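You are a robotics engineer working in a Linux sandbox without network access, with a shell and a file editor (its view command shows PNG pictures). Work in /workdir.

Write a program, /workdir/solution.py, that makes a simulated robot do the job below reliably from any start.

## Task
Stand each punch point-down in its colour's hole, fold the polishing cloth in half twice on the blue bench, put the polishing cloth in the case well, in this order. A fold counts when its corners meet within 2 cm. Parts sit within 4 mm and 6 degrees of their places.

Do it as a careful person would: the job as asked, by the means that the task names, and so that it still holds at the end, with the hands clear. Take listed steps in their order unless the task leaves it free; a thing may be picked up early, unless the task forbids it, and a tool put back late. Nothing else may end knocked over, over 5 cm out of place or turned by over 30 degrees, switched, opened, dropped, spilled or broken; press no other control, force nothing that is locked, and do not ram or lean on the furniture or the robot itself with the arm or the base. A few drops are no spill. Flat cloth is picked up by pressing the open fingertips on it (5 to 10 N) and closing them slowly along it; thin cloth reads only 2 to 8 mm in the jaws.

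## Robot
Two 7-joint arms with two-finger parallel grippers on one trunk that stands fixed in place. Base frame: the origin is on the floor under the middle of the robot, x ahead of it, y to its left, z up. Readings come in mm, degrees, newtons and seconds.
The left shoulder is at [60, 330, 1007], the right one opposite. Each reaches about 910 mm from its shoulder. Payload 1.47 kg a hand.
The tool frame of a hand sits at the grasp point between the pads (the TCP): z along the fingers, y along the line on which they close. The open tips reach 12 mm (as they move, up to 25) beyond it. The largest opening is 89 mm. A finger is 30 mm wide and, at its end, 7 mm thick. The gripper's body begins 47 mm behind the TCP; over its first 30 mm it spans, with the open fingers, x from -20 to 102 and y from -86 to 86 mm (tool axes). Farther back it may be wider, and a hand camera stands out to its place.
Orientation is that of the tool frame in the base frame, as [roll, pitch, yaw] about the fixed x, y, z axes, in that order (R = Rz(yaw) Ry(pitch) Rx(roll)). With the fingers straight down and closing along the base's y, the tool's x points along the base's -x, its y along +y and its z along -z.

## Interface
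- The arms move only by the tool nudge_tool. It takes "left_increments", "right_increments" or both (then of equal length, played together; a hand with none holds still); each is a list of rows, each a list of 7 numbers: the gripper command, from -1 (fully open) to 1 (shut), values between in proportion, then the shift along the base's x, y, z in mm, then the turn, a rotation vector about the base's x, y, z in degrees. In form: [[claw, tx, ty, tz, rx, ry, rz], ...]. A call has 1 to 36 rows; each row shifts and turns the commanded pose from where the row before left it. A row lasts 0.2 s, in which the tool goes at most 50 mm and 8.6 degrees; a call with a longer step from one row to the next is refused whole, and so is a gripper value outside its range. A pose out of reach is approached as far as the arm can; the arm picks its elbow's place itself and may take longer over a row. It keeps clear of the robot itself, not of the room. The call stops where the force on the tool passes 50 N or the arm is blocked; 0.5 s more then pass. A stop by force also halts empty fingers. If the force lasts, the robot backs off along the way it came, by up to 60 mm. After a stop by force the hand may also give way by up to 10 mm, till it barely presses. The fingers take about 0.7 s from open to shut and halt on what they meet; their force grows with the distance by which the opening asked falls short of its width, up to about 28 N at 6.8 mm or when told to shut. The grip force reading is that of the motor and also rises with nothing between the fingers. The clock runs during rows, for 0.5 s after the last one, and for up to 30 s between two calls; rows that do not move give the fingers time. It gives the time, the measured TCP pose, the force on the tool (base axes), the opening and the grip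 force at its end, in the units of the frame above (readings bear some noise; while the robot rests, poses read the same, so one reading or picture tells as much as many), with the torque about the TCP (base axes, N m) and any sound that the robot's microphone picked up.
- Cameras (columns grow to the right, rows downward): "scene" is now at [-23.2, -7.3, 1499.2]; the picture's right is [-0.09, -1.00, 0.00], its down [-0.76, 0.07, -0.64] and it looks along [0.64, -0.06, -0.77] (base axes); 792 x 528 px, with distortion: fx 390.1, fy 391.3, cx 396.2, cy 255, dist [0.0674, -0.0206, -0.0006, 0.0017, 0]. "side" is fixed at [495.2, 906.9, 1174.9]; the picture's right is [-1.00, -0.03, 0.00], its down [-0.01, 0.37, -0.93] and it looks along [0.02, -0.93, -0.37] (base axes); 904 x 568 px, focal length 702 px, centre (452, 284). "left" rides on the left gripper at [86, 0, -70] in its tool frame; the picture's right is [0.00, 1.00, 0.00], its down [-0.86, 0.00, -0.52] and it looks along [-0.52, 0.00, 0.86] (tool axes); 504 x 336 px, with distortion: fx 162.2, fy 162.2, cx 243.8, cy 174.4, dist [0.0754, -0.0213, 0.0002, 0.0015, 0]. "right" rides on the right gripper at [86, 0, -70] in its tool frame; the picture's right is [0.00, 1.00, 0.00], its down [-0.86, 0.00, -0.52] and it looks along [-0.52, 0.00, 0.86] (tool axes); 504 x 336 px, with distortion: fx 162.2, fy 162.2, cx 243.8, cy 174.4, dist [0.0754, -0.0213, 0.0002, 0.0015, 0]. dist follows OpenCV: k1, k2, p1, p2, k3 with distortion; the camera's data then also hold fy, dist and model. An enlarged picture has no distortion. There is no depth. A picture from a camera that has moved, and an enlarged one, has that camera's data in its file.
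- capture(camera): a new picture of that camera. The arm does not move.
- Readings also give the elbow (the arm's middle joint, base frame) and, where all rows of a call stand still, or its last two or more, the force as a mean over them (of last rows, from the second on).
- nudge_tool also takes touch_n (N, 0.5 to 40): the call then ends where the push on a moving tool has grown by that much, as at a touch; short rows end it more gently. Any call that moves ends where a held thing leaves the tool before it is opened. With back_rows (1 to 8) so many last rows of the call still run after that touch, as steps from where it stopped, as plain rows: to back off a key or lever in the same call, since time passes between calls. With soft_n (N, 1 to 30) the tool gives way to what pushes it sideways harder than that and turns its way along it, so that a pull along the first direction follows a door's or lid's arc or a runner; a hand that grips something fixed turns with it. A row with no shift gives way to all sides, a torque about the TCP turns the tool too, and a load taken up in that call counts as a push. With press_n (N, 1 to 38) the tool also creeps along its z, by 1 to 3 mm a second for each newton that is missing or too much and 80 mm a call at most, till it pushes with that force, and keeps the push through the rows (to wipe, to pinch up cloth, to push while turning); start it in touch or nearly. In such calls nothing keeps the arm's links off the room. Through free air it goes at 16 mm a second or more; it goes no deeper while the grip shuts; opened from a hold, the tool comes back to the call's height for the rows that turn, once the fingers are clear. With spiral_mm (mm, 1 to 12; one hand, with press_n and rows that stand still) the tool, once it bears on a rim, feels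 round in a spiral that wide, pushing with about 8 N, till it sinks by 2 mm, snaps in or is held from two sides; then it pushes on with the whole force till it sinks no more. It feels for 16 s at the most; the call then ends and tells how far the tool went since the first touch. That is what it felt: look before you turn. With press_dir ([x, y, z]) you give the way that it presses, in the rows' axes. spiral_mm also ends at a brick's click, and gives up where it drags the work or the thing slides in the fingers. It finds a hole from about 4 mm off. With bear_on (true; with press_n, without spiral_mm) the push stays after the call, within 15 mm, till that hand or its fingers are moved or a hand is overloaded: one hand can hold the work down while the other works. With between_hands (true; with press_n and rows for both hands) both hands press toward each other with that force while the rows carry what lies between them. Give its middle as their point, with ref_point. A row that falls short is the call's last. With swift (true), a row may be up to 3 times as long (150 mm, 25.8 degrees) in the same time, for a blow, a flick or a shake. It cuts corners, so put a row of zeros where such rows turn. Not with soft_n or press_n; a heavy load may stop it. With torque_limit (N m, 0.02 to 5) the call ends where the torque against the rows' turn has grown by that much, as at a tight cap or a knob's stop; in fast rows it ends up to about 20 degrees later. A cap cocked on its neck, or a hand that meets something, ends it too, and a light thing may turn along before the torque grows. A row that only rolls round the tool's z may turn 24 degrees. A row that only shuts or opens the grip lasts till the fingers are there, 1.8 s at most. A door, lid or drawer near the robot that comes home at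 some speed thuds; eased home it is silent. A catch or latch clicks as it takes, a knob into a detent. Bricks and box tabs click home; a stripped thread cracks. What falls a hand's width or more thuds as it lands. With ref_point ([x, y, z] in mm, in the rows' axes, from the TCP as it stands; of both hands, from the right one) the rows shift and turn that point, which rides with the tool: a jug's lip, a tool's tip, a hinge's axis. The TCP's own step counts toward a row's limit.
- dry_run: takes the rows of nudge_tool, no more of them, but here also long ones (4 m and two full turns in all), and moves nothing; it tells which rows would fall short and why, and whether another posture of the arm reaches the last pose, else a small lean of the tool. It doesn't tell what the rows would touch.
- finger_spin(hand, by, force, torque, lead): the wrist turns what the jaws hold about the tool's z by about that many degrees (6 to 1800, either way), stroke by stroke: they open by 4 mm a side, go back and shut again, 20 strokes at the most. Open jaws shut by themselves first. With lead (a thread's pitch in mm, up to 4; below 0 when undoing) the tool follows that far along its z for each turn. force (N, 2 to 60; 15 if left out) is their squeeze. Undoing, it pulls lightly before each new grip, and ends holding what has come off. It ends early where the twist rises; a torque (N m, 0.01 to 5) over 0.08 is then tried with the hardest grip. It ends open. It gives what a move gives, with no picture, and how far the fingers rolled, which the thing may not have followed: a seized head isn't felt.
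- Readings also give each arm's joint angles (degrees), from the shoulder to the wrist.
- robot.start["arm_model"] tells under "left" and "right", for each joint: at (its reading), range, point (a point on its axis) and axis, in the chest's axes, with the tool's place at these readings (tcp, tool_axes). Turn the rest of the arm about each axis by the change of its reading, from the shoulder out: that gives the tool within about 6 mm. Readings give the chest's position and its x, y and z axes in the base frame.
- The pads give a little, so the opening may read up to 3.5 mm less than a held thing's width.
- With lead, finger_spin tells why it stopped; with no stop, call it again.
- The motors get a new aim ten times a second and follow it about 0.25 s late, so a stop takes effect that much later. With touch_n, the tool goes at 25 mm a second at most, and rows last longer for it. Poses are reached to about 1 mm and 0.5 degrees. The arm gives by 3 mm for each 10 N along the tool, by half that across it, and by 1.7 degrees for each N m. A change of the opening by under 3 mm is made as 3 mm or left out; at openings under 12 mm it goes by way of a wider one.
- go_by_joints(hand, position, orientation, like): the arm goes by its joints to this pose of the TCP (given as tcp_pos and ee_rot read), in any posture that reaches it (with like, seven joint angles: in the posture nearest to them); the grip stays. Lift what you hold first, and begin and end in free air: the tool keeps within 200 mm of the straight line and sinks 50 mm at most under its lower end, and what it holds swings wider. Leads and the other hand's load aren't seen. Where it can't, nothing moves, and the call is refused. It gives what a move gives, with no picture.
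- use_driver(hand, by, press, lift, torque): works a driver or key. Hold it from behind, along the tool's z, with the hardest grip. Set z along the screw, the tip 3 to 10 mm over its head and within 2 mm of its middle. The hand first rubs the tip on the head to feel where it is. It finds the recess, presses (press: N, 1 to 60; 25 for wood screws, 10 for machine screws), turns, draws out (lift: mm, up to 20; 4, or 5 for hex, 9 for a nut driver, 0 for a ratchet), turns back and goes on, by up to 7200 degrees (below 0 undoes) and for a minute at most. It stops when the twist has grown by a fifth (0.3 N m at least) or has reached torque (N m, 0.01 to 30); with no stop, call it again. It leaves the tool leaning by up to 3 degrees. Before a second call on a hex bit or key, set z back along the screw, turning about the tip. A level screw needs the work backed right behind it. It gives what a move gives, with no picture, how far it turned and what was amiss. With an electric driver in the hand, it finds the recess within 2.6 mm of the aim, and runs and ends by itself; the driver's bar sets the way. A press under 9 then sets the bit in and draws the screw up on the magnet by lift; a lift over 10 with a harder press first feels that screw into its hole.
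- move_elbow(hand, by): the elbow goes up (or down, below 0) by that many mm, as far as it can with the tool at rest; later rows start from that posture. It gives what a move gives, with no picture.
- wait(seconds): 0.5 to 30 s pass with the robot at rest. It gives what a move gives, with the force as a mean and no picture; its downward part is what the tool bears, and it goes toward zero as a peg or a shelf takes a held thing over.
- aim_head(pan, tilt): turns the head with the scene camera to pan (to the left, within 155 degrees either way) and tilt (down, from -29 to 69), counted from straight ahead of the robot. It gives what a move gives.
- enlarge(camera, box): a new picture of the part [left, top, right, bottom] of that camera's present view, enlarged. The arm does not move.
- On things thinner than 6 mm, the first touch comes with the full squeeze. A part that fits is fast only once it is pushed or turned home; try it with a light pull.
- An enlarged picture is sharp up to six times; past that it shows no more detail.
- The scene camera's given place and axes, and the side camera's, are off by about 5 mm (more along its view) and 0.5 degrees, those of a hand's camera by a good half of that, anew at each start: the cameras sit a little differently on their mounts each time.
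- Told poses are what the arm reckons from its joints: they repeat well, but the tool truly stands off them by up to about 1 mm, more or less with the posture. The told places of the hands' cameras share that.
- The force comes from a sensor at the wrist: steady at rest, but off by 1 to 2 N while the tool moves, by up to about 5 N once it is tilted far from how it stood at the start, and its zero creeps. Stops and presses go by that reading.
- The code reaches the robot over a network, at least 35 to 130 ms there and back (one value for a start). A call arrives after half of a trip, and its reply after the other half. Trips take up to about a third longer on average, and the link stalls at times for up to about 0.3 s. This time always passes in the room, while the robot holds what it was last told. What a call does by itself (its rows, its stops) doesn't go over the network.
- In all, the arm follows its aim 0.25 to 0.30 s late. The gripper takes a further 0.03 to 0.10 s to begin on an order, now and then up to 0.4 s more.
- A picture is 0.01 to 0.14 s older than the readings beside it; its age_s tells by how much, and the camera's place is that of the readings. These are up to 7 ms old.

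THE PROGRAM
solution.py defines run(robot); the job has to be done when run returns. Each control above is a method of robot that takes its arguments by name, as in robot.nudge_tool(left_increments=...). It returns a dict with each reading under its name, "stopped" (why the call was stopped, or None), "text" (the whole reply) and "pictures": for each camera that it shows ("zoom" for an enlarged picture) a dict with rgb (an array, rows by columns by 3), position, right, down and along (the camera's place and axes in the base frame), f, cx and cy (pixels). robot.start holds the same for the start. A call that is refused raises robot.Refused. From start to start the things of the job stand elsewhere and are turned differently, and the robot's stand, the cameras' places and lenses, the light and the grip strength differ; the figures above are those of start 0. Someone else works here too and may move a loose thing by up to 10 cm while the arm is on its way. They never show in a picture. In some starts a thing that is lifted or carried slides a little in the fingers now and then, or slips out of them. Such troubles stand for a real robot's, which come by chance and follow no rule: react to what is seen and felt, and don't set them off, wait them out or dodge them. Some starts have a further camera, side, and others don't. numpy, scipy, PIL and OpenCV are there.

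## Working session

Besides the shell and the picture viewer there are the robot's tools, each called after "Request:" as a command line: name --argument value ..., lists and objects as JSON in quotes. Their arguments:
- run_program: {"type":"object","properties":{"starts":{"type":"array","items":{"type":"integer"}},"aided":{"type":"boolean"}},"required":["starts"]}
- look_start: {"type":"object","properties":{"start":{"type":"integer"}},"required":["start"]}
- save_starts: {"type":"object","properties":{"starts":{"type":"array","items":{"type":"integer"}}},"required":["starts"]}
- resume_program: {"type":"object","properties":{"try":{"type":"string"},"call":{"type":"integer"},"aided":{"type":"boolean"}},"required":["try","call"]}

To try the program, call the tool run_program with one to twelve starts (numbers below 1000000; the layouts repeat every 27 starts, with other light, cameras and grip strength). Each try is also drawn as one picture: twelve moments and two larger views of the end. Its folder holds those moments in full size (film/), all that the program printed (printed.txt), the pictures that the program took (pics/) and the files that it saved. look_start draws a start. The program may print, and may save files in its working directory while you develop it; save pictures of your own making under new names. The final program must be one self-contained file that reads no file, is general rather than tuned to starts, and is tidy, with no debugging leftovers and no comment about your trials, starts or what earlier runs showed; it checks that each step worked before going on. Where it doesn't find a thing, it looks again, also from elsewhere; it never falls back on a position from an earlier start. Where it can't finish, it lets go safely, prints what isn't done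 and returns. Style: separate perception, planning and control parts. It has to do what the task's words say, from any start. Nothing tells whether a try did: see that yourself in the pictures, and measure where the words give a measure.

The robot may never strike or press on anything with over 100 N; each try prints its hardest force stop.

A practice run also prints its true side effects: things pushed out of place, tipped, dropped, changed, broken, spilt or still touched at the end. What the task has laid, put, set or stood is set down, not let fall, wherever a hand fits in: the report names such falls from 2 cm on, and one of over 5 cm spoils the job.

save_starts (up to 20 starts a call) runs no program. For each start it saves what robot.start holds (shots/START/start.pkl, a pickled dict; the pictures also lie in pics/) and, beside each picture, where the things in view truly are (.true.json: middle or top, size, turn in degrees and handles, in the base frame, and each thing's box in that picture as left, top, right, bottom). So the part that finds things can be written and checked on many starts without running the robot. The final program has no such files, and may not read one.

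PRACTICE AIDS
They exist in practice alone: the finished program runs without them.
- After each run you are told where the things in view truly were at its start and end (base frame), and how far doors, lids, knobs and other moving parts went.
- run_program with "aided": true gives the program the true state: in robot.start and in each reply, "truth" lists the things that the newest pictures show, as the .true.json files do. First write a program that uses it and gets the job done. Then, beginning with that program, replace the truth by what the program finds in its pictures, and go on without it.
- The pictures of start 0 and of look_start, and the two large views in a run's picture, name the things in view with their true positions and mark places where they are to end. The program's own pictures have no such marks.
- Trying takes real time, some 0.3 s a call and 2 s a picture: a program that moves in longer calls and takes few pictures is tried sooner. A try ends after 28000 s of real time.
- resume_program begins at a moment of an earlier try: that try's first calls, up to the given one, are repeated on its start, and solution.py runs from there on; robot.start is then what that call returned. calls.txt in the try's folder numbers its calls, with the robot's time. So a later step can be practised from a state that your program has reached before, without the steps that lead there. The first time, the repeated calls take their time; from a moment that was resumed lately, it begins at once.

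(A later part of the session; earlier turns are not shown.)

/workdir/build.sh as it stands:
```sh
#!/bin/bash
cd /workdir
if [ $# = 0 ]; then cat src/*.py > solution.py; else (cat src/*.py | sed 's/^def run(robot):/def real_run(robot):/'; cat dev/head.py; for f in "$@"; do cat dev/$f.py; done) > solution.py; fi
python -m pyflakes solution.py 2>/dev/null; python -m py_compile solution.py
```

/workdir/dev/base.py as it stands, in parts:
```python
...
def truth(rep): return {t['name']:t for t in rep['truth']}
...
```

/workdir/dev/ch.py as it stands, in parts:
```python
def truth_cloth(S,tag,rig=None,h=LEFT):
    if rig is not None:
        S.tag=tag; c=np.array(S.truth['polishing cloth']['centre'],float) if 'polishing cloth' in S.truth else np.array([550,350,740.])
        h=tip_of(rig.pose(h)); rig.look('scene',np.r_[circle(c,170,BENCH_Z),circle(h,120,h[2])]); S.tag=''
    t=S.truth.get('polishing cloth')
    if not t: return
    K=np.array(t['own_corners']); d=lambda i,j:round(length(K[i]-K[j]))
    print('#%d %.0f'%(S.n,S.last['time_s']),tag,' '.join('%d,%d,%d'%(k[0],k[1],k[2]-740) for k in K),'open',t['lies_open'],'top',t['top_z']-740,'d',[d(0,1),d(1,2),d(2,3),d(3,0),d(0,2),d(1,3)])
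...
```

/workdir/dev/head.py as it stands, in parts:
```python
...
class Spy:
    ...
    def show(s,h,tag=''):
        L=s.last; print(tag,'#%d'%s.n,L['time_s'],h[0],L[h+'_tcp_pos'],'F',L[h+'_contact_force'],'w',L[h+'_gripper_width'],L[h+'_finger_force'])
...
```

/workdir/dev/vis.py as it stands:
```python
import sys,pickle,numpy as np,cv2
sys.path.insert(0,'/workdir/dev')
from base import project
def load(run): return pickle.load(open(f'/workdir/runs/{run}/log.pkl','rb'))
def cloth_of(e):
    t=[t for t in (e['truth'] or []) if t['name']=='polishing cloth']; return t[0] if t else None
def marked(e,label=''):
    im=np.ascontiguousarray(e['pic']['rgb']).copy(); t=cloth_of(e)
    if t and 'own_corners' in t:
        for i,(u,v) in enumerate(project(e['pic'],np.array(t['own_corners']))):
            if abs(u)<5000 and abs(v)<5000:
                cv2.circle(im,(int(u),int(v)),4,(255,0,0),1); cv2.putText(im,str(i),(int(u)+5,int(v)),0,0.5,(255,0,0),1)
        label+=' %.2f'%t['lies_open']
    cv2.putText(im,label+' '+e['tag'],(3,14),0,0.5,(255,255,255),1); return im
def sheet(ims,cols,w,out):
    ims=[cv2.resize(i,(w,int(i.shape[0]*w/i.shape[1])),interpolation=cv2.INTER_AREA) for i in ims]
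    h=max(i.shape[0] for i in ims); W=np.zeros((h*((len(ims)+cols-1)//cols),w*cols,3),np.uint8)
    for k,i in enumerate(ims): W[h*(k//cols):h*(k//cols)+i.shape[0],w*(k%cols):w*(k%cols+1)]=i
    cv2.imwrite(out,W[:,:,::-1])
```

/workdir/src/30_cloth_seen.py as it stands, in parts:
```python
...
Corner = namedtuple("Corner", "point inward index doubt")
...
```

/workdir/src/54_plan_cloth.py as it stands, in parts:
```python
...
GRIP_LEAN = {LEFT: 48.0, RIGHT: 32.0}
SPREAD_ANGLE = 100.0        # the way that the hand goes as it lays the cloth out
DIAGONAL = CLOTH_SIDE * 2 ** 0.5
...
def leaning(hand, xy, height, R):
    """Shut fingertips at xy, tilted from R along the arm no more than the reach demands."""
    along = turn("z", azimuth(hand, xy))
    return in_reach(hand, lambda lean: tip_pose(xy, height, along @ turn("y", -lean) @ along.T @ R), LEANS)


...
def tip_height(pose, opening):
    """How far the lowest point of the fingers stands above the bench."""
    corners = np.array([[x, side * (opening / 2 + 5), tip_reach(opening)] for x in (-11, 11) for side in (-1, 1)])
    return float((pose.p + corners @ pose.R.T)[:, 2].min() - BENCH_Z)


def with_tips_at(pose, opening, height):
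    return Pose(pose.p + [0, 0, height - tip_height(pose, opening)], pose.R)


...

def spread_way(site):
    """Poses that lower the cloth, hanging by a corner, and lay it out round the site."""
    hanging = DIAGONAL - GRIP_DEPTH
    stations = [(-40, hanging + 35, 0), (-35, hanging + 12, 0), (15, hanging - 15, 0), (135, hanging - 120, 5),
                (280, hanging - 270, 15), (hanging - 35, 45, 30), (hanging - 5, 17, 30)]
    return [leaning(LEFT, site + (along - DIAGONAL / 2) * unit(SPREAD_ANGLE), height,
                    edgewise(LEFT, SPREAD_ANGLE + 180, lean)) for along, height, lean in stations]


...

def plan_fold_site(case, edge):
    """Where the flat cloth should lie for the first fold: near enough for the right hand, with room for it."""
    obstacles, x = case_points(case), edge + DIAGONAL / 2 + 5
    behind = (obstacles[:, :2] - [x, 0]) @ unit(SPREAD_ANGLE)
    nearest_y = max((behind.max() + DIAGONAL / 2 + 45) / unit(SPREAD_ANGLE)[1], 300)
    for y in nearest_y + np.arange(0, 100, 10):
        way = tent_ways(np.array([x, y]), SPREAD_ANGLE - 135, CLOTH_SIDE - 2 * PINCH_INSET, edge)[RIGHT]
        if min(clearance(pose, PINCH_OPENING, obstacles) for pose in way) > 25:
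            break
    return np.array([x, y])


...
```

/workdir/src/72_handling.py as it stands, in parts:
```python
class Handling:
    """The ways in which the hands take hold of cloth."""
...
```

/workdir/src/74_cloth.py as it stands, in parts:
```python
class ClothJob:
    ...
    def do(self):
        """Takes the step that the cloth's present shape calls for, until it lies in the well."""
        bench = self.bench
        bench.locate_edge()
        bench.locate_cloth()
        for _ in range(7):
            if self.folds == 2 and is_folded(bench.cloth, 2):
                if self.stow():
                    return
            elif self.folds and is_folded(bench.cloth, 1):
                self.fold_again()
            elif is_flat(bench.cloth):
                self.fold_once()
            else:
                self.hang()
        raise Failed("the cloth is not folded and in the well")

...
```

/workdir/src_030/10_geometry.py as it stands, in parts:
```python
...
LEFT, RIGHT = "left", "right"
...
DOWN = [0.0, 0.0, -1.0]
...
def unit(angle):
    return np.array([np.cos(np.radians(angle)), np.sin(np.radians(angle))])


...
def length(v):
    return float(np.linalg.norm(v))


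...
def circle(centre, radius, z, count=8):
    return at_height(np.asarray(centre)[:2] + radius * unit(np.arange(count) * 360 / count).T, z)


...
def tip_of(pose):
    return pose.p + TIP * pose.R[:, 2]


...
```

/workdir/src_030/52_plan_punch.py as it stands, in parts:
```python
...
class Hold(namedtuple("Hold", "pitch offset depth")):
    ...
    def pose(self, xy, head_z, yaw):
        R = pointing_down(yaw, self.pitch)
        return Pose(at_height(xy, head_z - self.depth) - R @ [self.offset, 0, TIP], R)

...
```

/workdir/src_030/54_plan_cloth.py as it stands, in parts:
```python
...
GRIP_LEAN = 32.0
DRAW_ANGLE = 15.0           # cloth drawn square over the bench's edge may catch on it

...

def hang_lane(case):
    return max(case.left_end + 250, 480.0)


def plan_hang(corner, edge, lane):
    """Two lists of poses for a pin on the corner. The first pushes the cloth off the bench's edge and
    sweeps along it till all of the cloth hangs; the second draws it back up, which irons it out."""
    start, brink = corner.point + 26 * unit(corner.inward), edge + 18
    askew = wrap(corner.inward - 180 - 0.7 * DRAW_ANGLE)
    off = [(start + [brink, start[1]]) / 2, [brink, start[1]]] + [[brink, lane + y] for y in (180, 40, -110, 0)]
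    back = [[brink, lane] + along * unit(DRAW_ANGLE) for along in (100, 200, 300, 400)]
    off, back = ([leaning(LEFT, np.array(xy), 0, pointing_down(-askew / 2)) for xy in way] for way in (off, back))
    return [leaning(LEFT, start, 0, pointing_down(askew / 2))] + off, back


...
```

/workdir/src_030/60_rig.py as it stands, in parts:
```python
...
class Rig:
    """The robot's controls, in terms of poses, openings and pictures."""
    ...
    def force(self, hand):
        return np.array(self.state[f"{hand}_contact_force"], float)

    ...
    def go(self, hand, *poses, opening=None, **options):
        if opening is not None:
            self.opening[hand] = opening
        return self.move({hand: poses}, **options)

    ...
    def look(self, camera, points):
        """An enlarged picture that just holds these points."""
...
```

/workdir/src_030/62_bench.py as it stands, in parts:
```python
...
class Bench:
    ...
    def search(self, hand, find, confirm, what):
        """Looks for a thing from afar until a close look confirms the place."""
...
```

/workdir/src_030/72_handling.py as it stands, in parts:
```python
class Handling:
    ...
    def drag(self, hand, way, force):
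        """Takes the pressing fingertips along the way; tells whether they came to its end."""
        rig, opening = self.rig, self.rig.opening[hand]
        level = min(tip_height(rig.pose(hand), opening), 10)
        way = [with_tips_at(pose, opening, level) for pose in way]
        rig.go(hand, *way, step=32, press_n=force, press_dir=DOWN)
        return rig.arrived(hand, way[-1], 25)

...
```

```bash
cd /workdir; sed -n 188,204p runs/030_start10/calls.txt | cut -c1-400; cat runs/030_start10/printed.txt | tail -60 | cut -c1-200; ls runs/030_start10 | head; cat dev/ch.py | head -60; cat dev/show.py
```

```text
188 421.2 s nudge_tool
189 421.3 s enlarge
190 423.9 s nudge_tool
191 425.2 s nudge_tool
192 427.5 s nudge_tool
193 428.6 s nudge_tool
194 430.7 s nudge_tool
195 430.8 s enlarge
196 433.8 s nudge_tool
197 435.1 s nudge_tool
198 442.6 s nudge_tool
199 446.5 s nudge_tool
200 447.7 s nudge_tool
201 450.4 s nudge_tool
202 450.5 s enlarge
203 453.4 s go_by_joints
204 453.6 s capture
#96 206 corner [594.7, 522.7] 193.9 6.8
#103 224 cloth [548.6, 551.3] | open 0.97 top 8 d [285, 391, 421]  
#103 224 flat? 0.939 [280.6, 286.8, 281.4, 283.2]
#109 236 cloth [501.8, 492.5] | open 0.83 top 20 d [250, 374, 392]  
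#109 236 corner [680.6, 425.0] 160.1 9.4
#116 255 cloth [555.3, 542.3] | open 0.65 top 18 d [135, 291, 406]  
#116 255 flat? 0.608 [283.2, 135.5, 277.1, 285.2]
STOPPED 120 265.7 stopped in row 2 (left hand): the held thing left the tool; the commanded pose is now the measured one
#123 269 cloth [429.4, 469.9] | open 0.64 top 24 d [129, 288, 394]  
#123 269 corner [562.8, 505.2] 189.4 7.3
#130 287 cloth [548.3, 552.2] | open 0.97 top 11 d [283, 387, 420]  
#130 287 flat? 0.932 [280.7, 285.0, 278.6, 282.0]
STOPPED 134 297.2 stopped in row 2 (left hand): the held thing left the tool; the commanded pose is now the measured one
#137 301 cloth [502.0, 475.8] | open 0.87 top 26 d [241, 382, 393]  
#137 301 corner [687.8, 524.1] 192.8 5.6
#144 320 cloth [550.1, 543.9] | open 0.63 top 17 d [130, 291, 405]  
#144 320 flat? 0.592 [283.3, 133.1, 279.2, 283.7]
#150 331 cloth [404.1, 479.2] | open 0.62 top 17 d [131, 290, 403]  
#150 331 corner [550.0, 472.3] 180.4 8.6
#157 349 cloth [548.1, 554.4] | open 0.97 top 10 d [282, 388, 417]  
#157 349 flat? 0.936 [281.5, 285.0, 279.2, 281.6]
#163 361 cloth [504.7, 499.0] | open 0.74 top 19 d [165, 335, 388]  
#163 361 corner [669.6, 405.9] 151.4 11.4
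#170 380 cloth [555.1, 548.8] | open 0.66 top 20 d [154, 293, 405]  
#170 380 flat? 0.622 [284.1, 153.7, 256.7, 284.3]
#176 393 cloth [422.7, 474.6] | open 0.66 top 18 d [154, 288, 399]  
#176 393 corner [564.1, 489.6] 181.6 7.7
#183 411 cloth [547.6, 554.1] | open 0.98 top 9 d [285, 391, 419]  
#183 411 flat? 0.942 [279.6, 287.7, 283.9, 282.6]
#189 421 cloth [539.0, 302.3] | open 0.96 top 15 d [278, 393, 412]  
#189 421 flat? 0.922 [281.6, 281.6, 275.1, 289.7]
#189 421 flat? 0.922 [281.6, 281.6, 275.1, 289.7]
#195 431 cloth [505.0, 472.0] | open 0.96 top 13 d [272, 395, 412]  
#195 431 corner [709.1, 463.3] 182.7 8.3
sim 473.0 real 1158 calls 216
Traceback (most recent call last):
  File "solution.py", line 1438, in run
    try: trial(S)
         ~~~~~^^^
  File "solution.py", line 1457, in trial
    ClothJob(rig,b).do()
    ~~~~~~~~~~~~~~~~~~^^
  File "solution.py", line 1311, in do
    self.hang()
    ~~~~~~~~~^^
  File "solution.py", line 1335, in hang
    bench.locate_cloth([bench.edge + 220, lane + 55])
    ~~~~~~~~~~~~~~~~~~^^^^^^^^^^^^^^^^^^^^^^^^^^^^^^^
  File "solution.py", line 1082, in locate_cloth
    self.cloth = seen or self.search(LEFT, lambda picture: find_cloth(picture, [620, 300], 560, self.case),
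                         ~~~~~~~~~~~^^^^^^^^^^^^^^^^^^^^^^^^^^^^^^^^^^^^^^^^^^^^^^^^^^^^^^^^^^^^^^^^^^^^^^^
  File "solution.py", line 1013, in search
    raise Failed(f"the {what} is nowhere to be seen")
<run_path>.Failed: the cloth is nowhere to be seen
calls.txt
film
film.png
log.pkl
pics
printed.txt
solution.py
def truth_cloth(S,tag,rig=None,h=LEFT):
    if rig is not None:
        S.tag=tag; c=np.array(S.truth['polishing cloth']['centre'],float) if 'polishing cloth' in S.truth else np.array([550,350,740.])
        h=tip_of(rig.pose(h)); rig.look('scene',np.r_[circle(c,170,BENCH_Z),circle(h,120,h[2])]); S.tag=''
    t=S.truth.get('polishing cloth')
    if not t: return
    K=np.array(t['own_corners']); d=lambda i,j:round(length(K[i]-K[j]))
    print('#%d %.0f'%(S.n,S.last['time_s']),tag,' '.join('%d,%d,%d'%(k[0],k[1],k[2]-740) for k in K),'open',t['lies_open'],'top',t['top_z']-740,'d',[d(0,1),d(1,2),d(2,3),d(3,0),d(0,2),d(1,3)])
def setup(S,calib=True):
    rig=Rig(S); b=Bench(rig); rig.rest(RIGHT,PARK[RIGHT]); b.locate_case(LEFT)
    if calib: b.calibrate(LEFT)
    b.locate_edge(); T=S.truth
    if 'gift case' in T: note('case err',b.case.middle-true_case(T).middle,'edge',b.edge,T['blue bench']['top'][0]-b.edge)
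    return rig,b,Handling(rig)
def see(S,b,c,tag,r=250):
    S.tag=tag; o=b.locate_cloth(c,r); S.tag=''; truth_cloth(S,tag); K=np.array(S.truth['polishing cloth']['own_corners'])[:,:2] if 'polishing cloth' in S.truth else np.zeros((1,2))
    print('    area %.3f'%(o.area/CLOTH_SIDE**2),'box',o.box().size.round(),'corners',' '.join('%d@%.0f:%.0f'%(np.argmin(np.linalg.norm(K-k.point,axis=1)),np.linalg.norm(K-k.point,axis=1).min(),k.doubt) for k in o.corners))
    return o
#!/usr/bin/env python3
import sys,glob,os,re; sys.path.insert(0,'/workdir/dev')
from vis import *
run=sys.argv[1]; cols=int(sys.argv[2]); w=int(sys.argv[3]); pat=sys.argv[4] if len(sys.argv)>4 else '.'
ims=[]
for d in sorted(glob.glob(f'/workdir/runs/{run}*')):
    n=os.path.basename(d)
    if not os.path.exists(d+'/log.pkl'): continue
    L=load(n); L=[e for e,nx in zip(L,L[1:]+[None]) if not(nx and nx['n']==e['n']+1 and nx['tag']==e['tag'] and nx['cam']==e['cam'] and e['pic'].get('dist') is not None)]
    ims+=[marked(e,n[9:]) for e in L if re.search(pat,e['tag']) and not(e['tag']=='start' and e['cam']=='scene')]
sheet(ims,cols,w,'/workdir/v/a.png')
```

```bash
cd /workdir; cp -r src src_031; python - <<'E'
import re
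a=open('src_030/54_plan_cloth.py').read(); b=open('src/54_plan_cloth.py').read()
def fn(t,name):
    m=re.search(r'^def %s\(.*?(?=^def |\Z)'%name,t,re.S|re.M); return m.group(0)
b=b.replace(fn(b,'spread_way'),fn(a,'hang_lane')+fn(a,'plan_hang')).replace(fn(b,'plan_fold_site'),fn(a,'plan_fold_site'))
b=b.replace('SPREAD_ANGLE = 100.0        # the way that the hand goes as it lays the cloth out','DRAW_ANGLE = 15.0           # cloth drawn square over the bench\'s edge may catch on it').replace('SPREAD_ANGLE','DRAW_ANGLE')
open('src/54_plan_cloth.py','w').write(b)
def meth(t,name):
    m=re.search(r'^    def %s\(.*?(?=^    def |\Z)'%name,t,re.S|re.M); return m.group(0)
a=open('src_030/72_handling.py').read(); b=open('src/72_handling.py').read()
b=b.replace(meth(b,'slide'),meth(a,'drag')+meth(a,'slide')+meth(a,'hang'))
open('src/72_handling.py','w').write(b)
a=open('src_030/74_cloth.py').read(); b=open('src/74_cloth.py').read()
b=b.replace(meth(b,'hang'),meth(a,'hang')).replace(meth(b,'fold_once'),meth(a,'fold_once'))
open('src/74_cloth.py','w').write(b)
E
cat src/72_handling.py | sed -n 1,50p
cat > dev/r1.py <<'E'
def trial(S):
    rig=Rig(S); H=Handling(rig); rig.opening[LEFT]=0
    off,back=plan_hang(Corner(np.array([709.1,463.3]),182.7,0,0),332.,480.)
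    S.show(LEFT,'pinned'); truth_cloth(S,'p',rig)
    H.drag(LEFT,off[1:],9); S.show(LEFT,'off'); truth_cloth(S,'off',rig)
    for k in range(1,11):
        H.drag(LEFT,[leaning(LEFT,np.array([350,480])+30*k*unit(15),0,back[0].R)],9); S.show(LEFT,'b%d'%k); truth_cloth(S,'b%d'%k,rig)
E
./build.sh ch r1
```

```text
class Handling:
    """The ways in which the hands take hold of cloth."""

    def __init__(self, rig):
        self.rig = rig

    def press(self, poses, force, opening):
        """Sets the fingertips down on the cloth."""
        rig = self.rig
        rig.opening.update(dict.fromkeys(poses, opening))
        rig.move({hand: [with_tips_at(pose, opening, height) for height in (70, 16, 5)]
                  for hand, pose in poses.items()})
        rig.jaws(poses, *[opening] * 3, press_n=force, press_dir=DOWN)

    def lift(self, hands, by=70.0):
        ways = {hand: [self.rig.raised(hand, by)] for hand in hands}
        for _ in range(3):
            if not self.rig.move(ways):
                break

    def drag(self, hand, way, force):
        """Takes the pressing fingertips along the way; tells whether they came to its end."""
        rig, opening = self.rig, self.rig.opening[hand]
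        level = min(tip_height(rig.pose(hand), opening), 10)
        way = [with_tips_at(pose, opening, level) for pose in way]
        rig.go(hand, *way, step=32, press_n=force, press_dir=DOWN)
        return rig.arrived(hand, way[-1], 25)

    def slide(self, hand, way):
        """Moves the cloth under two fingertips from the first pose through the others."""
        self.press({hand: way[0]}, 5.5, SHOVE_OPENING)
        self.drag(hand, way[1:], 5.5)
        self.lift([hand])

    def hang(self, off, back):
        """Pins a corner and takes it along both ways. The pin is not lifted while the cloth hangs from it."""
        self.press({LEFT: off[0]}, 9, 0)
        self.drag(LEFT, off[1:], 9)
        for _ in range(3):
            if self.drag(LEFT, [pose for pose in back if pose.p[0] > self.rig.pose(LEFT).p[0]] or back[-1:], 9):
                break
        self.lift([LEFT])

    def dab(self, xy, yaw):
        """Presses a crease flat under two fingertips."""
        self.press({LEFT: pitched(LEFT, xy, 0, nearest(yaw, azimuth(LEFT, xy), 180))}, 18, SHOVE_OPENING)
        self.lift([LEFT], 30)
```

Request:
resume_program --try "030_start10" --call 197 --aided true

```text
start 10: the program ran to its end; ended at 453 s after 24 calls; force stops 0; side effects: ps cloth is still touched; picture: runs/032_start10/film.png
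truly, at the start (base frame, mm): gift case middle [736.0, -103.0, 771.0], turned 33.0 degrees; white grip punch middle [686.0, -450.0, 802.0], turned -108.0 degrees; yellow grip punch middle [569.0, -412.0, 804.0], turned -108.0 degrees; orange grip punch middle [745.0, -469.0, 806.0], turned -108.0 degrees; red grip punch middle [627.0, -431.0, 808.0], turned -108.0 degrees; pink grip punch middle [775.0, -479.0, 810.0], turned -108.0 degrees; purple grip punch middle [539.0, -402.0, 812.0], turned -108.0 degrees; blue grip punch middle [657.0, -441.0, 814.0], turned -108.0 degrees; green grip punch middle [716.0, -460.0, 816.0], turned -108.0 degrees; black grip punch middle [598.0, -421.0, 818.0], turned -108.0 degrees; polishing cloth middle [514.0, 234.0, 755.0], its own corners [[527.0, 286.0, 742.0], [600.0, 268.0, 742.0], [607.0, 159.0, 741.0], [376.0, 210.0, 741.0]], 40% lying open; blue bench top [755.0, 0.0, 740.0], turned -90.0 degrees; case well top [746.0, -119.0, 746.0], turned 33.0 degrees
truly, at the end (base frame, mm): gift case middle [736.0, -103.0, 771.0], turned 33.0 degrees; white grip punch middle [686.0, -450.0, 802.0], turned -108.0 degrees; yellow grip punch middle [569.0, -412.0, 804.0], turned -108.0 degrees; orange grip punch middle [745.0, -469.0, 806.0], turned -108.0 degrees; red grip punch middle [627.0, -431.0, 808.0], turned -108.0 degrees; pink grip punch middle [775.0, -479.0, 810.0], turned -108.0 degrees; purple grip punch middle [539.0, -402.0, 812.0], turned -108.0 degrees; blue grip punch middle [657.0, -441.0, 814.0], turned -108.0 degrees; green grip punch middle [716.0, -460.0, 816.0], turned -108.0 degrees; black grip punch middle [598.0, -421.0, 818.0], turned -108.0 degrees; polishing cloth middle [462.0, 537.0, 739.0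], its own corners [[483.0, 344.0, 741.0], [308.0, 512.0, 670.0], [434.0, 731.0, 747.0], [671.0, 563.0, 741.0]], 93% lying open; case well top [746.0, -119.0, 746.0], turned 33.0 degrees
pinned #0 435.1 l [683.9, 462.9, 765.5] F [-1.3, -1.6, 9.2] w 0.0 20.7
#2 435 p 516,277,1 302,465,-4 511,672,7 715,465,1 open 0.96 top 13.0 d [285, 294, 291, 274, 395, 413]
off #3 442.7 l [350.1, 479.6, 765.8] F [-1.6, -2.5, 8.3] w 0.0 20.6
#4 443 off 385,399,-206 278,484,-353 297,561,-222 381,485,1 open 0.19 top 5.0 d [201, 153, 250, 224, 185, 369]
b1 #5 443.8 l [377.3, 489.3, 765.8] F [-2.9, -1.6, 8.9] w 0.0 20.3
#6 444 b1 360,372,-172 320,468,-336 250,585,-179 408,495,1 open 0.21 top 5.0 d [194, 208, 256, 218, 240, 349]
b2 #7 444.8 l [408.1, 496.0, 765.8] F [-2.7, -1.1, 7.9] w 0.0 20.7
#8 445 b2 363,344,-127 325,470,-301 304,656,-136 439,501,1 open 0.23 top 5.0 d [218, 250, 247, 216, 318, 324]
b3 #9 445.9 l [437.0, 502.6, 765.7] F [-2.7, -0.6, 7.3] w 0.0 20.5
#10 446 b3 345,317,-80 343,489,-274 351,632,-118 468,508,1 open 0.3 top 7.0 d [259, 212, 208, 241, 317, 303]
b4 #11 446.9 l [466.0, 511.3, 765.5] F [-2.9, -0.9, 10.7] w 0.0 20.4
#12 447 b4 322,310,-37 327,493,-248 342,658,-85 497,517,1 open 0.38 top 6.0 d [279, 232, 226, 274, 352, 302]
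b5 #13 447.9 l [494.8, 519.2, 765.7] F [-2.9, -0.4, 8.7] w 0.0 20.3
#14 448 b5 320,319,-4 327,503,-221 327,690,-44 526,525,1 open 0.49 top 9.0 d [285, 257, 262, 291, 373, 299]
b6 #15 449.0 l [524.1, 526.6, 765.8] F [-2.5, -0.7, 8.2] w 0.0 21.0
#16 449 b6 351,322,7 338,504,-195 318,706,-2 555,532,1 open 0.59 top 7.0 d [272, 280, 294, 293, 386, 294]
b7 #17 450.0 l [552.3, 534.1, 765.6] F [-2.2, -1.1, 7.9] w 0.0 20.9
#18 450 b7 390,325,2 321,501,-162 347,713,7 583,539,1 open 0.71 top 8.0 d [250, 272, 293, 288, 390, 311]
b8 #19 451.0 l [582.6, 542.1, 765.8] F [-2.6, -1.8, 8.3] w 0.0 20.7
#20 451 b8 422,332,1 328,504,-130 379,720,7 614,548,1 open 0.8 top 8.0 d [236, 261, 291, 289, 390, 318]
b9 #21 452.1 l [610.2, 550.3, 765.5] F [-2.2, -0.7, 8.0] w 0.0 20.0
#22 452 b9 452,338,1 323,506,-102 404,725,6 641,556,1 open 0.87 top 9.0 d [236, 257, 291, 289, 390, 338]
b10 #23 453.1 l [640.7, 557.5, 765.5] F [-2.1, -0.2, 8.1] w 0.0 20.4
#24 453 b10 483,344,1 313,512,-71 434,731,7 671,563,1 open 0.93 top 9.0 d [250, 262, 291, 289, 390, 369]
sim 453.1 real 86 calls 24
```

```bash
cd /workdir; cat > dev/r1.py <<'E'
def trial(S):
    rig=Rig(S); H=Handling(rig); rig.opening[LEFT]=0
    off,back=plan_hang(Corner(np.array([709.1,463.3]),182.7,0,0),332.,480.)
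    S.show(LEFT,'pinned'); truth_cloth(S,'p',rig)
    for k in range(1,5):
        H.drag(LEFT,[leaning(LEFT,np.array([350,480])+64*k*unit(15),0,back[0].R)],9); S.show(LEFT,'b%d'%k); truth_cloth(S,'b%d'%k,rig)
E
./build.sh ch r1
```

```text
(no output)
```

Request:
resume_program --try "030_start10" --call 198 --aided true

```text
start 10: the program ran to its end; ended at 449 s after 10 calls; force stops 0; side effects: ps cloth is still touched; picture: runs/033_start10/film.png
truly, at the start (base frame, mm): gift case middle [736.0, -103.0, 771.0], turned 33.0 degrees; white grip punch middle [686.0, -450.0, 802.0], turned -108.0 degrees; yellow grip punch middle [569.0, -412.0, 804.0], turned -108.0 degrees; orange grip punch middle [745.0, -469.0, 806.0], turned -108.0 degrees; red grip punch middle [627.0, -431.0, 808.0], turned -108.0 degrees; pink grip punch middle [775.0, -479.0, 810.0], turned -108.0 degrees; purple grip punch middle [539.0, -402.0, 812.0], turned -108.0 degrees; blue grip punch middle [657.0, -441.0, 814.0], turned -108.0 degrees; green grip punch middle [716.0, -460.0, 816.0], turned -108.0 degrees; black grip punch middle [598.0, -421.0, 818.0], turned -108.0 degrees; polishing cloth middle [514.0, 234.0, 755.0], its own corners [[527.0, 286.0, 742.0], [600.0, 268.0, 742.0], [607.0, 159.0, 741.0], [376.0, 210.0, 741.0]], 40% lying open; blue bench top [755.0, 0.0, 740.0], turned -90.0 degrees; case well top [746.0, -119.0, 746.0], turned 33.0 degrees
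truly, at the end (base frame, mm): gift case middle [736.0, -103.0, 771.0], turned 33.0 degrees; white grip punch middle [686.0, -450.0, 802.0], turned -108.0 degrees; yellow grip punch middle [569.0, -412.0, 804.0], turned -108.0 degrees; orange grip punch middle [745.0, -469.0, 806.0], turned -108.0 degrees; red grip punch middle [627.0, -431.0, 808.0], turned -108.0 degrees; pink grip punch middle [775.0, -479.0, 810.0], turned -108.0 degrees; purple grip punch middle [539.0, -402.0, 812.0], turned -108.0 degrees; blue grip punch middle [657.0, -441.0, 814.0], turned -108.0 degrees; green grip punch middle [716.0, -460.0, 816.0], turned -108.0 degrees; black grip punch middle [598.0, -421.0, 818.0], turned -108.0 degrees; polishing cloth middle [424.0, 528.0, 734.0], its own corners [[439.0, 335.0, 742.0], [322.0, 506.0, 624.0], [392.0, 722.0, 748.0], [629.0, 553.0, 741.0]], 84% lying open; case well top [746.0, -119.0, 746.0], turned 33.0 degrees
pinned #0 442.6 l [345.5, 479.6, 765.9] F [-0.4, -2.8, 9.1] w 0.0 20.7
#2 443 p 376,381,-204 315,446,-364 259,516,-223 377,486,1 open 0.19 top 1.0 d [183, 167, 255, 230, 180, 372]
b1 #3 444.2 l [410.9, 497.8, 765.7] F [-2.1, -0.8, 7.0] w 0.0 20.9
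#4 444 b1 361,361,-128 350,482,-301 358,630,-144 441,505,1 open 0.24 top 5.0 d [211, 216, 209, 209, 269, 316]
b2 #5 445.7 l [472.6, 512.9, 765.7] F [-3.7, -1.1, 9.4] w 0.0 20.8
#6 446 b2 323,310,-30 322,502,-248 327,684,-65 503,519,1 open 0.38 top 5.0 d [290, 258, 250, 278, 376, 308]
b3 #7 447.1 l [536.4, 529.7, 765.7] F [-2.3, -0.6, 7.7] w 0.0 20.4
#8 447 b3 366,322,5 331,500,-181 327,707,2 567,536,1 open 0.65 top 8.0 d [260, 276, 295, 294, 387, 300]
b4 #9 448.4 l [598.1, 546.8, 765.5] F [-2.6, -1.4, 9.1] w 0.0 20.3
#10 448 b4 439,335,2 326,505,-116 392,722,8 629,553,1 open 0.84 top 8.0 d [236, 258, 291, 289, 390, 328]
sim 448.4 real 26 calls 10
```

```bash
cd /workdir; cat > dev/r1.py <<'E'
def trial(S):
    rig=Rig(S); H=Handling(rig); rig.opening[LEFT]=0
    off,back=plan_hang(Corner(np.array([709.1,463.3]),182.7,0,0),332.,480.)
    S.show(LEFT,'pinned'); 
    H.drag(LEFT,back,9); S.show(LEFT,'b'); truth_cloth(S,'b',rig)
E
./build.sh ch r1
```

```text
(no output)
```

Request:
resume_program --try "030_start10" --call 198 --aided true

```text
start 10: the program ran to its end; ended at 447 s after 3 calls; force stops 0; side effects: ps cloth is still touched; picture: runs/034_start10/film.png
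truly, at the start (base frame, mm): gift case middle [736.0, -103.0, 771.0], turned 33.0 degrees; white grip punch middle [686.0, -450.0, 802.0], turned -108.0 degrees; yellow grip punch middle [569.0, -412.0, 804.0], turned -108.0 degrees; orange grip punch middle [745.0, -469.0, 806.0], turned -108.0 degrees; red grip punch middle [627.0, -431.0, 808.0], turned -108.0 degrees; pink grip punch middle [775.0, -479.0, 810.0], turned -108.0 degrees; purple grip punch middle [539.0, -402.0, 812.0], turned -108.0 degrees; blue grip punch middle [657.0, -441.0, 814.0], turned -108.0 degrees; green grip punch middle [716.0, -460.0, 816.0], turned -108.0 degrees; black grip punch middle [598.0, -421.0, 818.0], turned -108.0 degrees; polishing cloth middle [514.0, 234.0, 755.0], its own corners [[527.0, 286.0, 742.0], [600.0, 268.0, 742.0], [607.0, 159.0, 741.0], [376.0, 210.0, 741.0]], 40% lying open; blue bench top [755.0, 0.0, 740.0], turned -90.0 degrees; case well top [746.0, -119.0, 746.0], turned 33.0 degrees
truly, at the end (base frame, mm): gift case middle [736.0, -103.0, 771.0], turned 33.0 degrees; white grip punch middle [686.0, -450.0, 802.0], turned -108.0 degrees; yellow grip punch middle [569.0, -412.0, 804.0], turned -108.0 degrees; orange grip punch middle [745.0, -469.0, 806.0], turned -108.0 degrees; red grip punch middle [627.0, -431.0, 808.0], turned -108.0 degrees; pink grip punch middle [775.0, -479.0, 810.0], turned -108.0 degrees; purple grip punch middle [539.0, -402.0, 812.0], turned -108.0 degrees; blue grip punch middle [657.0, -441.0, 814.0], turned -108.0 degrees; green grip punch middle [716.0, -460.0, 816.0], turned -108.0 degrees; black grip punch middle [598.0, -421.0, 818.0], turned -108.0 degrees; polishing cloth middle [556.0, 557.0, 741.0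], its own corners [[589.0, 365.0, 742.0], [349.0, 520.0, 742.0], [519.0, 749.0, 748.0], [765.0, 594.0, 741.0]], 97% lying open; case well top [746.0, -119.0, 746.0], turned 33.0 degrees
pinned #0 442.6 l [345.5, 479.6, 765.9] F [-0.4, -2.8, 9.1] w 0.0 20.7
b #1 446.5 l [732.6, 583.6, 766.6] F [-2.5, -0.9, 8.5] w 0.0 20.9
#3 446 b 589,365,2 349,520,2 519,749,8 765,594,1 open 0.97 top 9.0 d [286, 285, 291, 289, 390, 423]
sim 446.5 real 15 calls 3
```

```bash
cd /workdir; cat > dev/r1.py <<'E'
def trial(S):
    rig=Rig(S); H=Handling(rig); rig.opening[LEFT]=0
    S.show(LEFT,'pinned'); print(S.r.start.get('text','')[:600]); truth_cloth(S,'b',rig)
E
./build.sh ch r1
```

```text
(no output)
```

Request:
resume_program --try "030_start10" --call 199 --aided true

```text
start 10: the program ran to its end; ended at 447 s after 2 calls; force stops 0; side effects: ps cloth on the floor; picture: runs/035_start10/film.png
truly, at the start (base frame, mm): gift case middle [736.0, -103.0, 771.0], turned 33.0 degrees; white grip punch middle [686.0, -450.0, 802.0], turned -108.0 degrees; yellow grip punch middle [569.0, -412.0, 804.0], turned -108.0 degrees; orange grip punch middle [745.0, -469.0, 806.0], turned -108.0 degrees; red grip punch middle [627.0, -431.0, 808.0], turned -108.0 degrees; pink grip punch middle [775.0, -479.0, 810.0], turned -108.0 degrees; purple grip punch middle [539.0, -402.0, 812.0], turned -108.0 degrees; blue grip punch middle [657.0, -441.0, 814.0], turned -108.0 degrees; green grip punch middle [716.0, -460.0, 816.0], turned -108.0 degrees; black grip punch middle [598.0, -421.0, 818.0], turned -108.0 degrees; polishing cloth middle [514.0, 234.0, 755.0], its own corners [[527.0, 286.0, 742.0], [600.0, 268.0, 742.0], [607.0, 159.0, 741.0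], [376.0, 210.0, 741.0]], 40% lying open; blue bench top [755.0, 0.0, 740.0], turned -90.0 degrees; case well top [746.0, -119.0, 746.0], turned 33.0 degrees
truly, at the end (base frame, mm): gift case middle [736.0, -103.0, 771.0], turned 33.0 degrees; white grip punch middle [686.0, -450.0, 802.0], turned -108.0 degrees; yellow grip punch middle [569.0, -412.0, 804.0], turned -108.0 degrees; orange grip punch middle [745.0, -469.0, 806.0], turned -108.0 degrees; red grip punch middle [627.0, -431.0, 808.0], turned -108.0 degrees; pink grip punch middle [775.0, -479.0, 810.0], turned -108.0 degrees; purple grip punch middle [539.0, -402.0, 812.0], turned -108.0 degrees; blue grip punch middle [657.0, -441.0, 814.0], turned -108.0 degrees; green grip punch middle [716.0, -460.0, 816.0], turned -108.0 degrees; black grip punch middle [598.0, -421.0, 818.0], turned -108.0 degrees; polishing cloth middle [334.0, 503.0, 13.0], its own corners [[354.0, 317.0, 16.0], [343.0, 483.0, 1.0], [306.0, 693.0, 1.0], [269.0, 485.0, 1.0]], 27% lying open; case well top [746.0, -119.0, 746.0], turned 33.0 degrees
pinned #0 446.5 l [726.6, 582.4, 765.4] F [-6.8, -2.1, 11.7] w 0.0 20.7
time_s: 446.5
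left_tcp_pos: [726.6, 582.4, 765.4]
left_ee_rot: [-177.8, -7.1, 4.1]
left_contact_force: [-6.8, -2.1, 11.7]
left_moment: [-0.13, 0.28, 0.0]
left_gripper_width: 0.0
left_finger_force: 20.7
left_joint angles: [-171.9, -73.4, 121.4, 61.0, 62.0, 65.8, -40.2]
left_elbow: [352.0, 334.0, 1065.1]
right_tcp_pos: [329.6, -560.4, 1099.7]
right_ee_rot: [-180.0, -0.2, -20.1]
right_contact_force: [-0.3, -0.1, -0.2]
right_moment: [0.01, -0.03, 0.0]
right_gripper_width: 88.8
right_finger_force: 0.0
right_joint angles: [-17.6, -25.1, -17.5, 118.1, -7.3, 85.9, -12.9]
right_elbow: [-20.0, -321.1, 1
#2 446 b 354,317,-724 343,483,-739 306,693,-739 269,485,-739 open 0.27 top -696.0 d [167, 213, 211, 189, 379, 74]
sim 446.5 real 4 calls 2
```

```bash
cd /workdir; cat > dev/r1.py <<'E'
def trial(S):
    rig=Rig(S); H=Handling(rig); rig.opening[LEFT]=0
    off,back=plan_hang(Corner(np.array([709.1,463.3]),182.7,0,0),327.4,480.)
    def slip(tag):
        S.tag=tag; rig.look('scene',circle([420,500],230,700)); S.tag=''
        t=S.truth['polishing cloth']; K=np.array(t['own_corners']); p=tip_of(rig.pose(LEFT))
        print(tag,S.last['time_s'],'pin',p[:2].round(),'F',rig.force(LEFT),'inset %.1f'%length(K[3,:2]-p[:2]),'open',t['lies_open'],(S.last['stopped'] or '')[:40]); return K[3,2]>700
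    H.drag(LEFT,back,9)
    if not slip('b'): return
    for k in range(8):
        H.drag(LEFT,off[1:],9)
        H.drag(LEFT,back,9)
        if not slip('b%d'%k): return
E
./build.sh ch r1
```

```text
(no output)
```

Request:
resume_program --try "030_start10" --call 198 --aided true

```text
start 10: the program ran to its end; ended at 519 s after 21 calls; force stops 0; side effects: ps cloth on the floor; picture: runs/036_start10/film.png
truly, at the start (base frame, mm): gift case middle [736.0, -103.0, 771.0], turned 33.0 degrees; white grip punch middle [686.0, -450.0, 802.0], turned -108.0 degrees; yellow grip punch middle [569.0, -412.0, 804.0], turned -108.0 degrees; orange grip punch middle [745.0, -469.0, 806.0], turned -108.0 degrees; red grip punch middle [627.0, -431.0, 808.0], turned -108.0 degrees; pink grip punch middle [775.0, -479.0, 810.0], turned -108.0 degrees; purple grip punch middle [539.0, -402.0, 812.0], turned -108.0 degrees; blue grip punch middle [657.0, -441.0, 814.0], turned -108.0 degrees; green grip punch middle [716.0, -460.0, 816.0], turned -108.0 degrees; black grip punch middle [598.0, -421.0, 818.0], turned -108.0 degrees; polishing cloth middle [514.0, 234.0, 755.0], its own corners [[527.0, 286.0, 742.0], [600.0, 268.0, 742.0], [607.0, 159.0, 741.0], [376.0, 210.0, 741.0]], 40% lying open; blue bench top [755.0, 0.0, 740.0], turned -90.0 degrees; case well top [746.0, -119.0, 746.0], turned 33.0 degrees
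truly, at the end (base frame, mm): gift case middle [736.0, -103.0, 771.0], turned 33.0 degrees; white grip punch middle [686.0, -450.0, 802.0], turned -108.0 degrees; yellow grip punch middle [569.0, -412.0, 804.0], turned -108.0 degrees; orange grip punch middle [745.0, -469.0, 806.0], turned -108.0 degrees; red grip punch middle [627.0, -431.0, 808.0], turned -108.0 degrees; pink grip punch middle [775.0, -479.0, 810.0], turned -108.0 degrees; purple grip punch middle [539.0, -402.0, 812.0], turned -108.0 degrees; blue grip punch middle [657.0, -441.0, 814.0], turned -108.0 degrees; green grip punch middle [716.0, -460.0, 816.0], turned -108.0 degrees; black grip punch middle [598.0, -421.0, 818.0], turned -108.0 degrees; polishing cloth middle [342.0, 510.0, 9.0], its own corners [[346.0, 310.0, 3.0], [351.0, 497.0, 1.0], [409.0, 691.0, 1.0], [237.0, 563.0, 1.0]], 40% lying open; case well top [746.0, -119.0, 746.0], turned 33.0 degrees
b 446.5 pin [731. 585.] F [-2.3 -0.9  8.3] inset 30.7 open 0.97 
b0 458.7 pin [730. 585.] F [-2.5 -1.3  8.8] inset 31.1 open 0.97 
b1 470.4 pin [731. 584.] F [-2.6 -0.6  8.3] inset 31.2 open 0.98 
b2 482.6 pin [731. 585.] F [-1.8 -0.6  8.9] inset 31.6 open 0.98 
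b3 494.9 pin [730. 584.] F [-2.7 -0.5  8.7] inset 32.1 open 0.97 
b4 507.1 pin [731. 585.] F [-2.2 -1.1  8.7] inset 31.8 open 0.97 
b5 519.2 pin [729. 583.] F [-6.2 -2.3 11. ] inset 492.7 open 0.4 
sim 519.2 real 314 calls 21
```

```bash
cd /workdir; cat > dev/r1.py <<'E'
def trial(S):
    rig=Rig(S); H=Handling(rig); rig.opening[LEFT]=0
    off,back=plan_hang(Corner(np.array([709.1,463.3]),182.7,0,0),327.4,480.)
    def slip(tag):
        S.tag=tag; rig.look('scene',circle([420,500],230,700)); S.tag=''
        t=S.truth['polishing cloth']; K=np.array(t['own_corners']); p=tip_of(rig.pose(LEFT))
        print(tag,S.last['time_s'],'pin',p[:2].round(),'F',rig.force(LEFT),'inset %.1f'%length(K[3,:2]-p[:2]),'open',t['lies_open'],(S.last['stopped'] or '')[:40]); return K[3,2]>700
    for k in range(14):
        H.drag(LEFT,back,24)
        if not slip('b%d'%k): return
        H.drag(LEFT,off[1:],9)
E
./build.sh ch r1
```

```text
(no output)
```

Request:
resume_program --try "030_start10" --call 198 --aided true

```text
start 10: the program ran to its end; ended at 612 s after 43 calls; force stops 0; side effects: ps cloth is still touched; picture: runs/037_start10/film.png
truly, at the start (base frame, mm): gift case middle [736.0, -103.0, 771.0], turned 33.0 degrees; white grip punch middle [686.0, -450.0, 802.0], turned -108.0 degrees; yellow grip punch middle [569.0, -412.0, 804.0], turned -108.0 degrees; orange grip punch middle [745.0, -469.0, 806.0], turned -108.0 degrees; red grip punch middle [627.0, -431.0, 808.0], turned -108.0 degrees; pink grip punch middle [775.0, -479.0, 810.0], turned -108.0 degrees; purple grip punch middle [539.0, -402.0, 812.0], turned -108.0 degrees; blue grip punch middle [657.0, -441.0, 814.0], turned -108.0 degrees; green grip punch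 middle [716.0, -460.0, 816.0], turned -108.0 degrees; black grip punch middle [598.0, -421.0, 818.0], turned -108.0 degrees; polishing cloth middle [514.0, 234.0, 755.0], its own corners [[527.0, 286.0, 742.0], [600.0, 268.0, 742.0], [607.0, 159.0, 741.0], [376.0, 210.0, 741.0]], 40% lying open; blue bench top [755.0, 0.0, 740.0], turned -90.0 degrees; case well top [746.0, -119.0, 746.0], turned 33.0 degrees
truly, at the end (base frame, mm): gift case middle [736.0, -103.0, 771.0], turned 33.0 degrees; white grip punch middle [686.0, -450.0, 802.0], turned -108.0 degrees; yellow grip punch middle [569.0, -412.0, 804.0], turned -108.0 degrees; orange grip punch middle [745.0, -469.0, 806.0], turned -108.0 degrees; red grip punch middle [627.0, -431.0, 808.0], turned -108.0 degrees; pink grip punch middle [775.0, -479.0, 810.0], turned -108.0 degrees; purple grip punch middle [539.0, -402.0, 812.0], turned -108.0 degrees; blue grip punch middle [657.0, -441.0, 814.0], turned -108.0 degrees; green grip punch middle [716.0, -460.0, 816.0], turned -108.0 degrees; black grip punch middle [598.0, -421.0, 818.0], turned -108.0 degrees; polishing cloth middle [319.0, 481.0, 576.0], its own corners [[288.0, 371.0, 535.0], [268.0, 498.0, 384.0], [287.0, 580.0, 517.0], [376.0, 489.0, 746.0]], 19% lying open; case well top [746.0, -119.0, 746.0], turned 33.0 degrees
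b0 446.5 pin [732. 586.] F [-5.7 -1.9 21.7] inset 31.5 open 0.97 
b1 458.9 pin [732. 587.] F [-5.9 -1.4 21.2] inset 30.1 open 0.97 
b2 470.8 pin [731. 586.] F [-6.4 -1.4 22.4] inset 30.5 open 0.98 
b3 483.0 pin [732. 586.] F [-5.9 -1.9 21.9] inset 30.9 open 0.97 
b4 495.2 pin [732. 587.] F [-6.3 -0.9 22.8] inset 31.3 open 0.97 
b5 507.1 pin [731. 586.] F [-5.6 -1.6 21.7] inset 31.4 open 0.98 
b6 519.3 pin [731. 586.] F [-5.9 -1.7 22.8] inset 31.8 open 0.97 
b7 531.4 pin [732. 587.] F [-6.  -1.2 22.2] inset 32.0 open 0.98 
b8 543.6 pin [732. 587.] F [-5.5 -1.4 21.4] inset 32.5 open 0.96 
b9 555.5 pin [732. 587.] F [-5.9 -2.1 23.4] inset 30.7 open 0.96 
b10 567.7 pin [732. 586.] F [-5.8 -2.2 23.1] inset 31.4 open 0.96 
b11 579.7 pin [732. 587.] F [-6.1 -1.2 22.7] inset 31.0 open 0.96 
b12 591.8 pin [732. 587.] F [-5.1 -0.4 22.1] inset 29.6 open 0.96 
b13 603.9 pin [732. 587.] F [-6.1 -1.6 22.7] inset 31.4 open 0.95 
sim 611.9 real 611 calls 43
```

```bash
cd /workdir; ls runs | tail -3; cat > dev/r1.py <<'E'
def trial(S):
    rig=Rig(S); H=Handling(rig); rig.opening[LEFT]=0
    off,back=plan_hang(Corner(np.array([709.1,463.3]),182.7,0,0),327.4,480.)
    def slip(tag):
        S.tag=tag; rig.look('scene',circle([420,500],230,700)); S.tag=''
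        t=S.truth['polishing cloth']; K=np.array(t['own_corners']); p=tip_of(rig.pose(LEFT))
        print(tag,S.last['time_s'],'pin',p[:2].round(),'F',rig.force(LEFT),'inset %.1f'%length(K[3,:2]-p[:2]),'open',t['lies_open'],(S.last['stopped'] or '')[:60]); return K[3,2]>700
    at=lambda s:leaning(LEFT,np.array([345.4,480])+s*unit(15),0,back[0].R)
    for k in range(10):
        H.drag(LEFT,[at(100)],20)
        for j in range(4):
            level=min(tip_height(rig.pose(LEFT),0),10)
            st=rig.go(LEFT,with_tips_at(at(260),0,level),step=20,press_n=20,press_dir=DOWN,touch_n=3)
            if not slip('b%d'%k): return
            if not st: break
        H.drag(LEFT,[at(0)],20)
E
./build.sh ch r1
```

```text
035_start10
036_start10
037_start10
```

Request:
resume_program --try "030_start10" --call 198 --aided true

```text
start 10: the program ran to its end; ended at 515 s after 101 calls; force stops 0; side effects: ps cloth is still touched; picture: runs/038_start10/film.png
truly, at the start (base frame, mm): gift case middle [736.0, -103.0, 771.0], turned 33.0 degrees; white grip punch middle [686.0, -450.0, 802.0], turned -108.0 degrees; yellow grip punch middle [569.0, -412.0, 804.0], turned -108.0 degrees; orange grip punch middle [745.0, -469.0, 806.0], turned -108.0 degrees; red grip punch middle [627.0, -431.0, 808.0], turned -108.0 degrees; pink grip punch middle [775.0, -479.0, 810.0], turned -108.0 degrees; purple grip punch middle [539.0, -402.0, 812.0], turned -108.0 degrees; blue grip punch middle [657.0, -441.0, 814.0], turned -108.0 degrees; green grip punch middle [716.0, -460.0, 816.0], turned -108.0 degrees; black grip punch middle [598.0, -421.0, 818.0], turned -108.0 degrees; polishing cloth middle [514.0, 234.0, 755.0], its own corners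 [[527.0, 286.0, 742.0], [600.0, 268.0, 742.0], [607.0, 159.0, 741.0], [376.0, 210.0, 741.0]], 40% lying open; blue bench top [755.0, 0.0, 740.0], turned -90.0 degrees; case well top [746.0, -119.0, 746.0], turned 33.0 degrees
truly, at the end (base frame, mm): gift case middle [736.0, -103.0, 771.0], turned 33.0 degrees; white grip punch middle [686.0, -450.0, 802.0], turned -108.0 degrees; yellow grip punch middle [569.0, -412.0, 804.0], turned -108.0 degrees; orange grip punch middle [745.0, -469.0, 806.0], turned -108.0 degrees; red grip punch middle [627.0, -431.0, 808.0], turned -108.0 degrees; pink grip punch middle [775.0, -479.0, 810.0], turned -108.0 degrees; purple grip punch middle [539.0, -402.0, 812.0], turned -108.0 degrees; blue grip punch middle [657.0, -441.0, 814.0], turned -108.0 degrees; green grip punch middle [716.0, -460.0, 816.0], turned -108.0 degrees; black grip punch middle [598.0, -421.0, 818.0], turned -108.0 degrees; polishing cloth middle [323.0, 482.0, 582.0], its own corners [[361.0, 422.0, 530.0], [371.0, 474.0, 392.0], [345.0, 549.0, 521.0], [383.0, 490.0, 741.0]], 14% lying open; case well top [746.0, -119.0, 746.0], turned 33.0 degrees
7  1.3] inset 29.6 open 0.29 stopped in row 1 (left hand): the force on the tool changed 
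b5 483.2 pin [434. 504.] F [-0.6 -0.4  1.2] inset 30.1 open 0.29 stopped in row 1 (left hand): the force on the tool changed 
b5 484.3 pin [435. 505.] F [-0.8 -0.4  2.3] inset 29.8 open 0.29 stopped in row 1 (left hand): the force on the tool changed 
b5 485.4 pin [436. 505.] F [-1.1 -0.5  2.1] inset 29.6 open 0.29 stopped in row 1 (left hand): the force on the tool changed 
b6 489.1 pin [436. 505.] F [-0.4 -0.6  1.3] inset 29.9 open 0.29 stopped in row 1 (left hand): the force on the tool changed 
b6 490.2 pin [436. 505.] F [-0.3 -0.3  1.1] inset 29.5 open 0.3 stopped in row 1 (left hand): the force on the tool changed 
b6 491.3 pin [436. 506.] F [-0.4 -0.4  0.9] inset 30.1 open 0.3 stopped in row 1 (left hand): the force on the tool changed 
b6 492.4 pin [437. 506.] F [-0.7 -0.2  1. ] inset 29.6 open 0.3 stopped in row 1 (left hand): the force on the tool changed 
b7 496.1 pin [435. 505.] F [-1.1 -0.5  3.2] inset 30.2 open 0.29 stopped in row 1 (left hand): the force on the tool changed 
b7 497.2 pin [436. 505.] F [-0.4 -0.3  1.1] inset 29.7 open 0.3 stopped in row 1 (left hand): the force on the tool changed 
b7 498.3 pin [437. 506.] F [-0.3 -0.7  1.3] inset 30.2 open 0.3 stopped in row 1 (left hand): the force on the tool changed 
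b7 499.4 pin [437. 506.] F [-0.9 -0.2  1.4] inset 29.6 open 0.3 stopped in row 1 (left hand): the force on the tool changed 
b8 503.1 pin [436. 504.] F [-0.7 -0.7  1.5] inset 30.1 open 0.3 stopped in row 1 (left hand): the force on the tool changed 
b8 504.3 pin [437. 505.] F [-0.3 -0.4  1.3] inset 29.8 open 0.3 stopped in row 1 (left hand): the force on the tool changed 
b8 505.4 pin [437. 505.] F [-0.9  0.   1.8] inset 30.3 open 0.3 stopped in row 1 (left hand): the force on the tool changed 
b8 506.4 pin [438. 505.] F [-0.8 -0.4  2.9] inset 29.8 open 0.3 stopped in row 1 (left hand): the force on the tool changed 
b9 510.3 pin [435. 505.] F [-0.8 -0.8  2.5] inset 30.0 open 0.29 stopped in row 1 (left hand): the force on the tool changed 
b9 511.4 pin [435. 505.] F [-0.4 -0.4  1.3] inset 30.6 open 0.3 stopped in row 1 (left hand): the force on the tool changed 
b9 512.5 pin [436. 505.] F [-0.4 -0.4  1.1] inset 29.8 open 0.3 stopped in row 1 (left hand): the force on the tool changed 
b9 513.6 pin [436. 506.] F [-1.  -0.3  1.1] inset 30.4 open 0.3 stopped in row 1 (left hand): the force on the tool changed 
sim 515.0 real 293 calls 101
```

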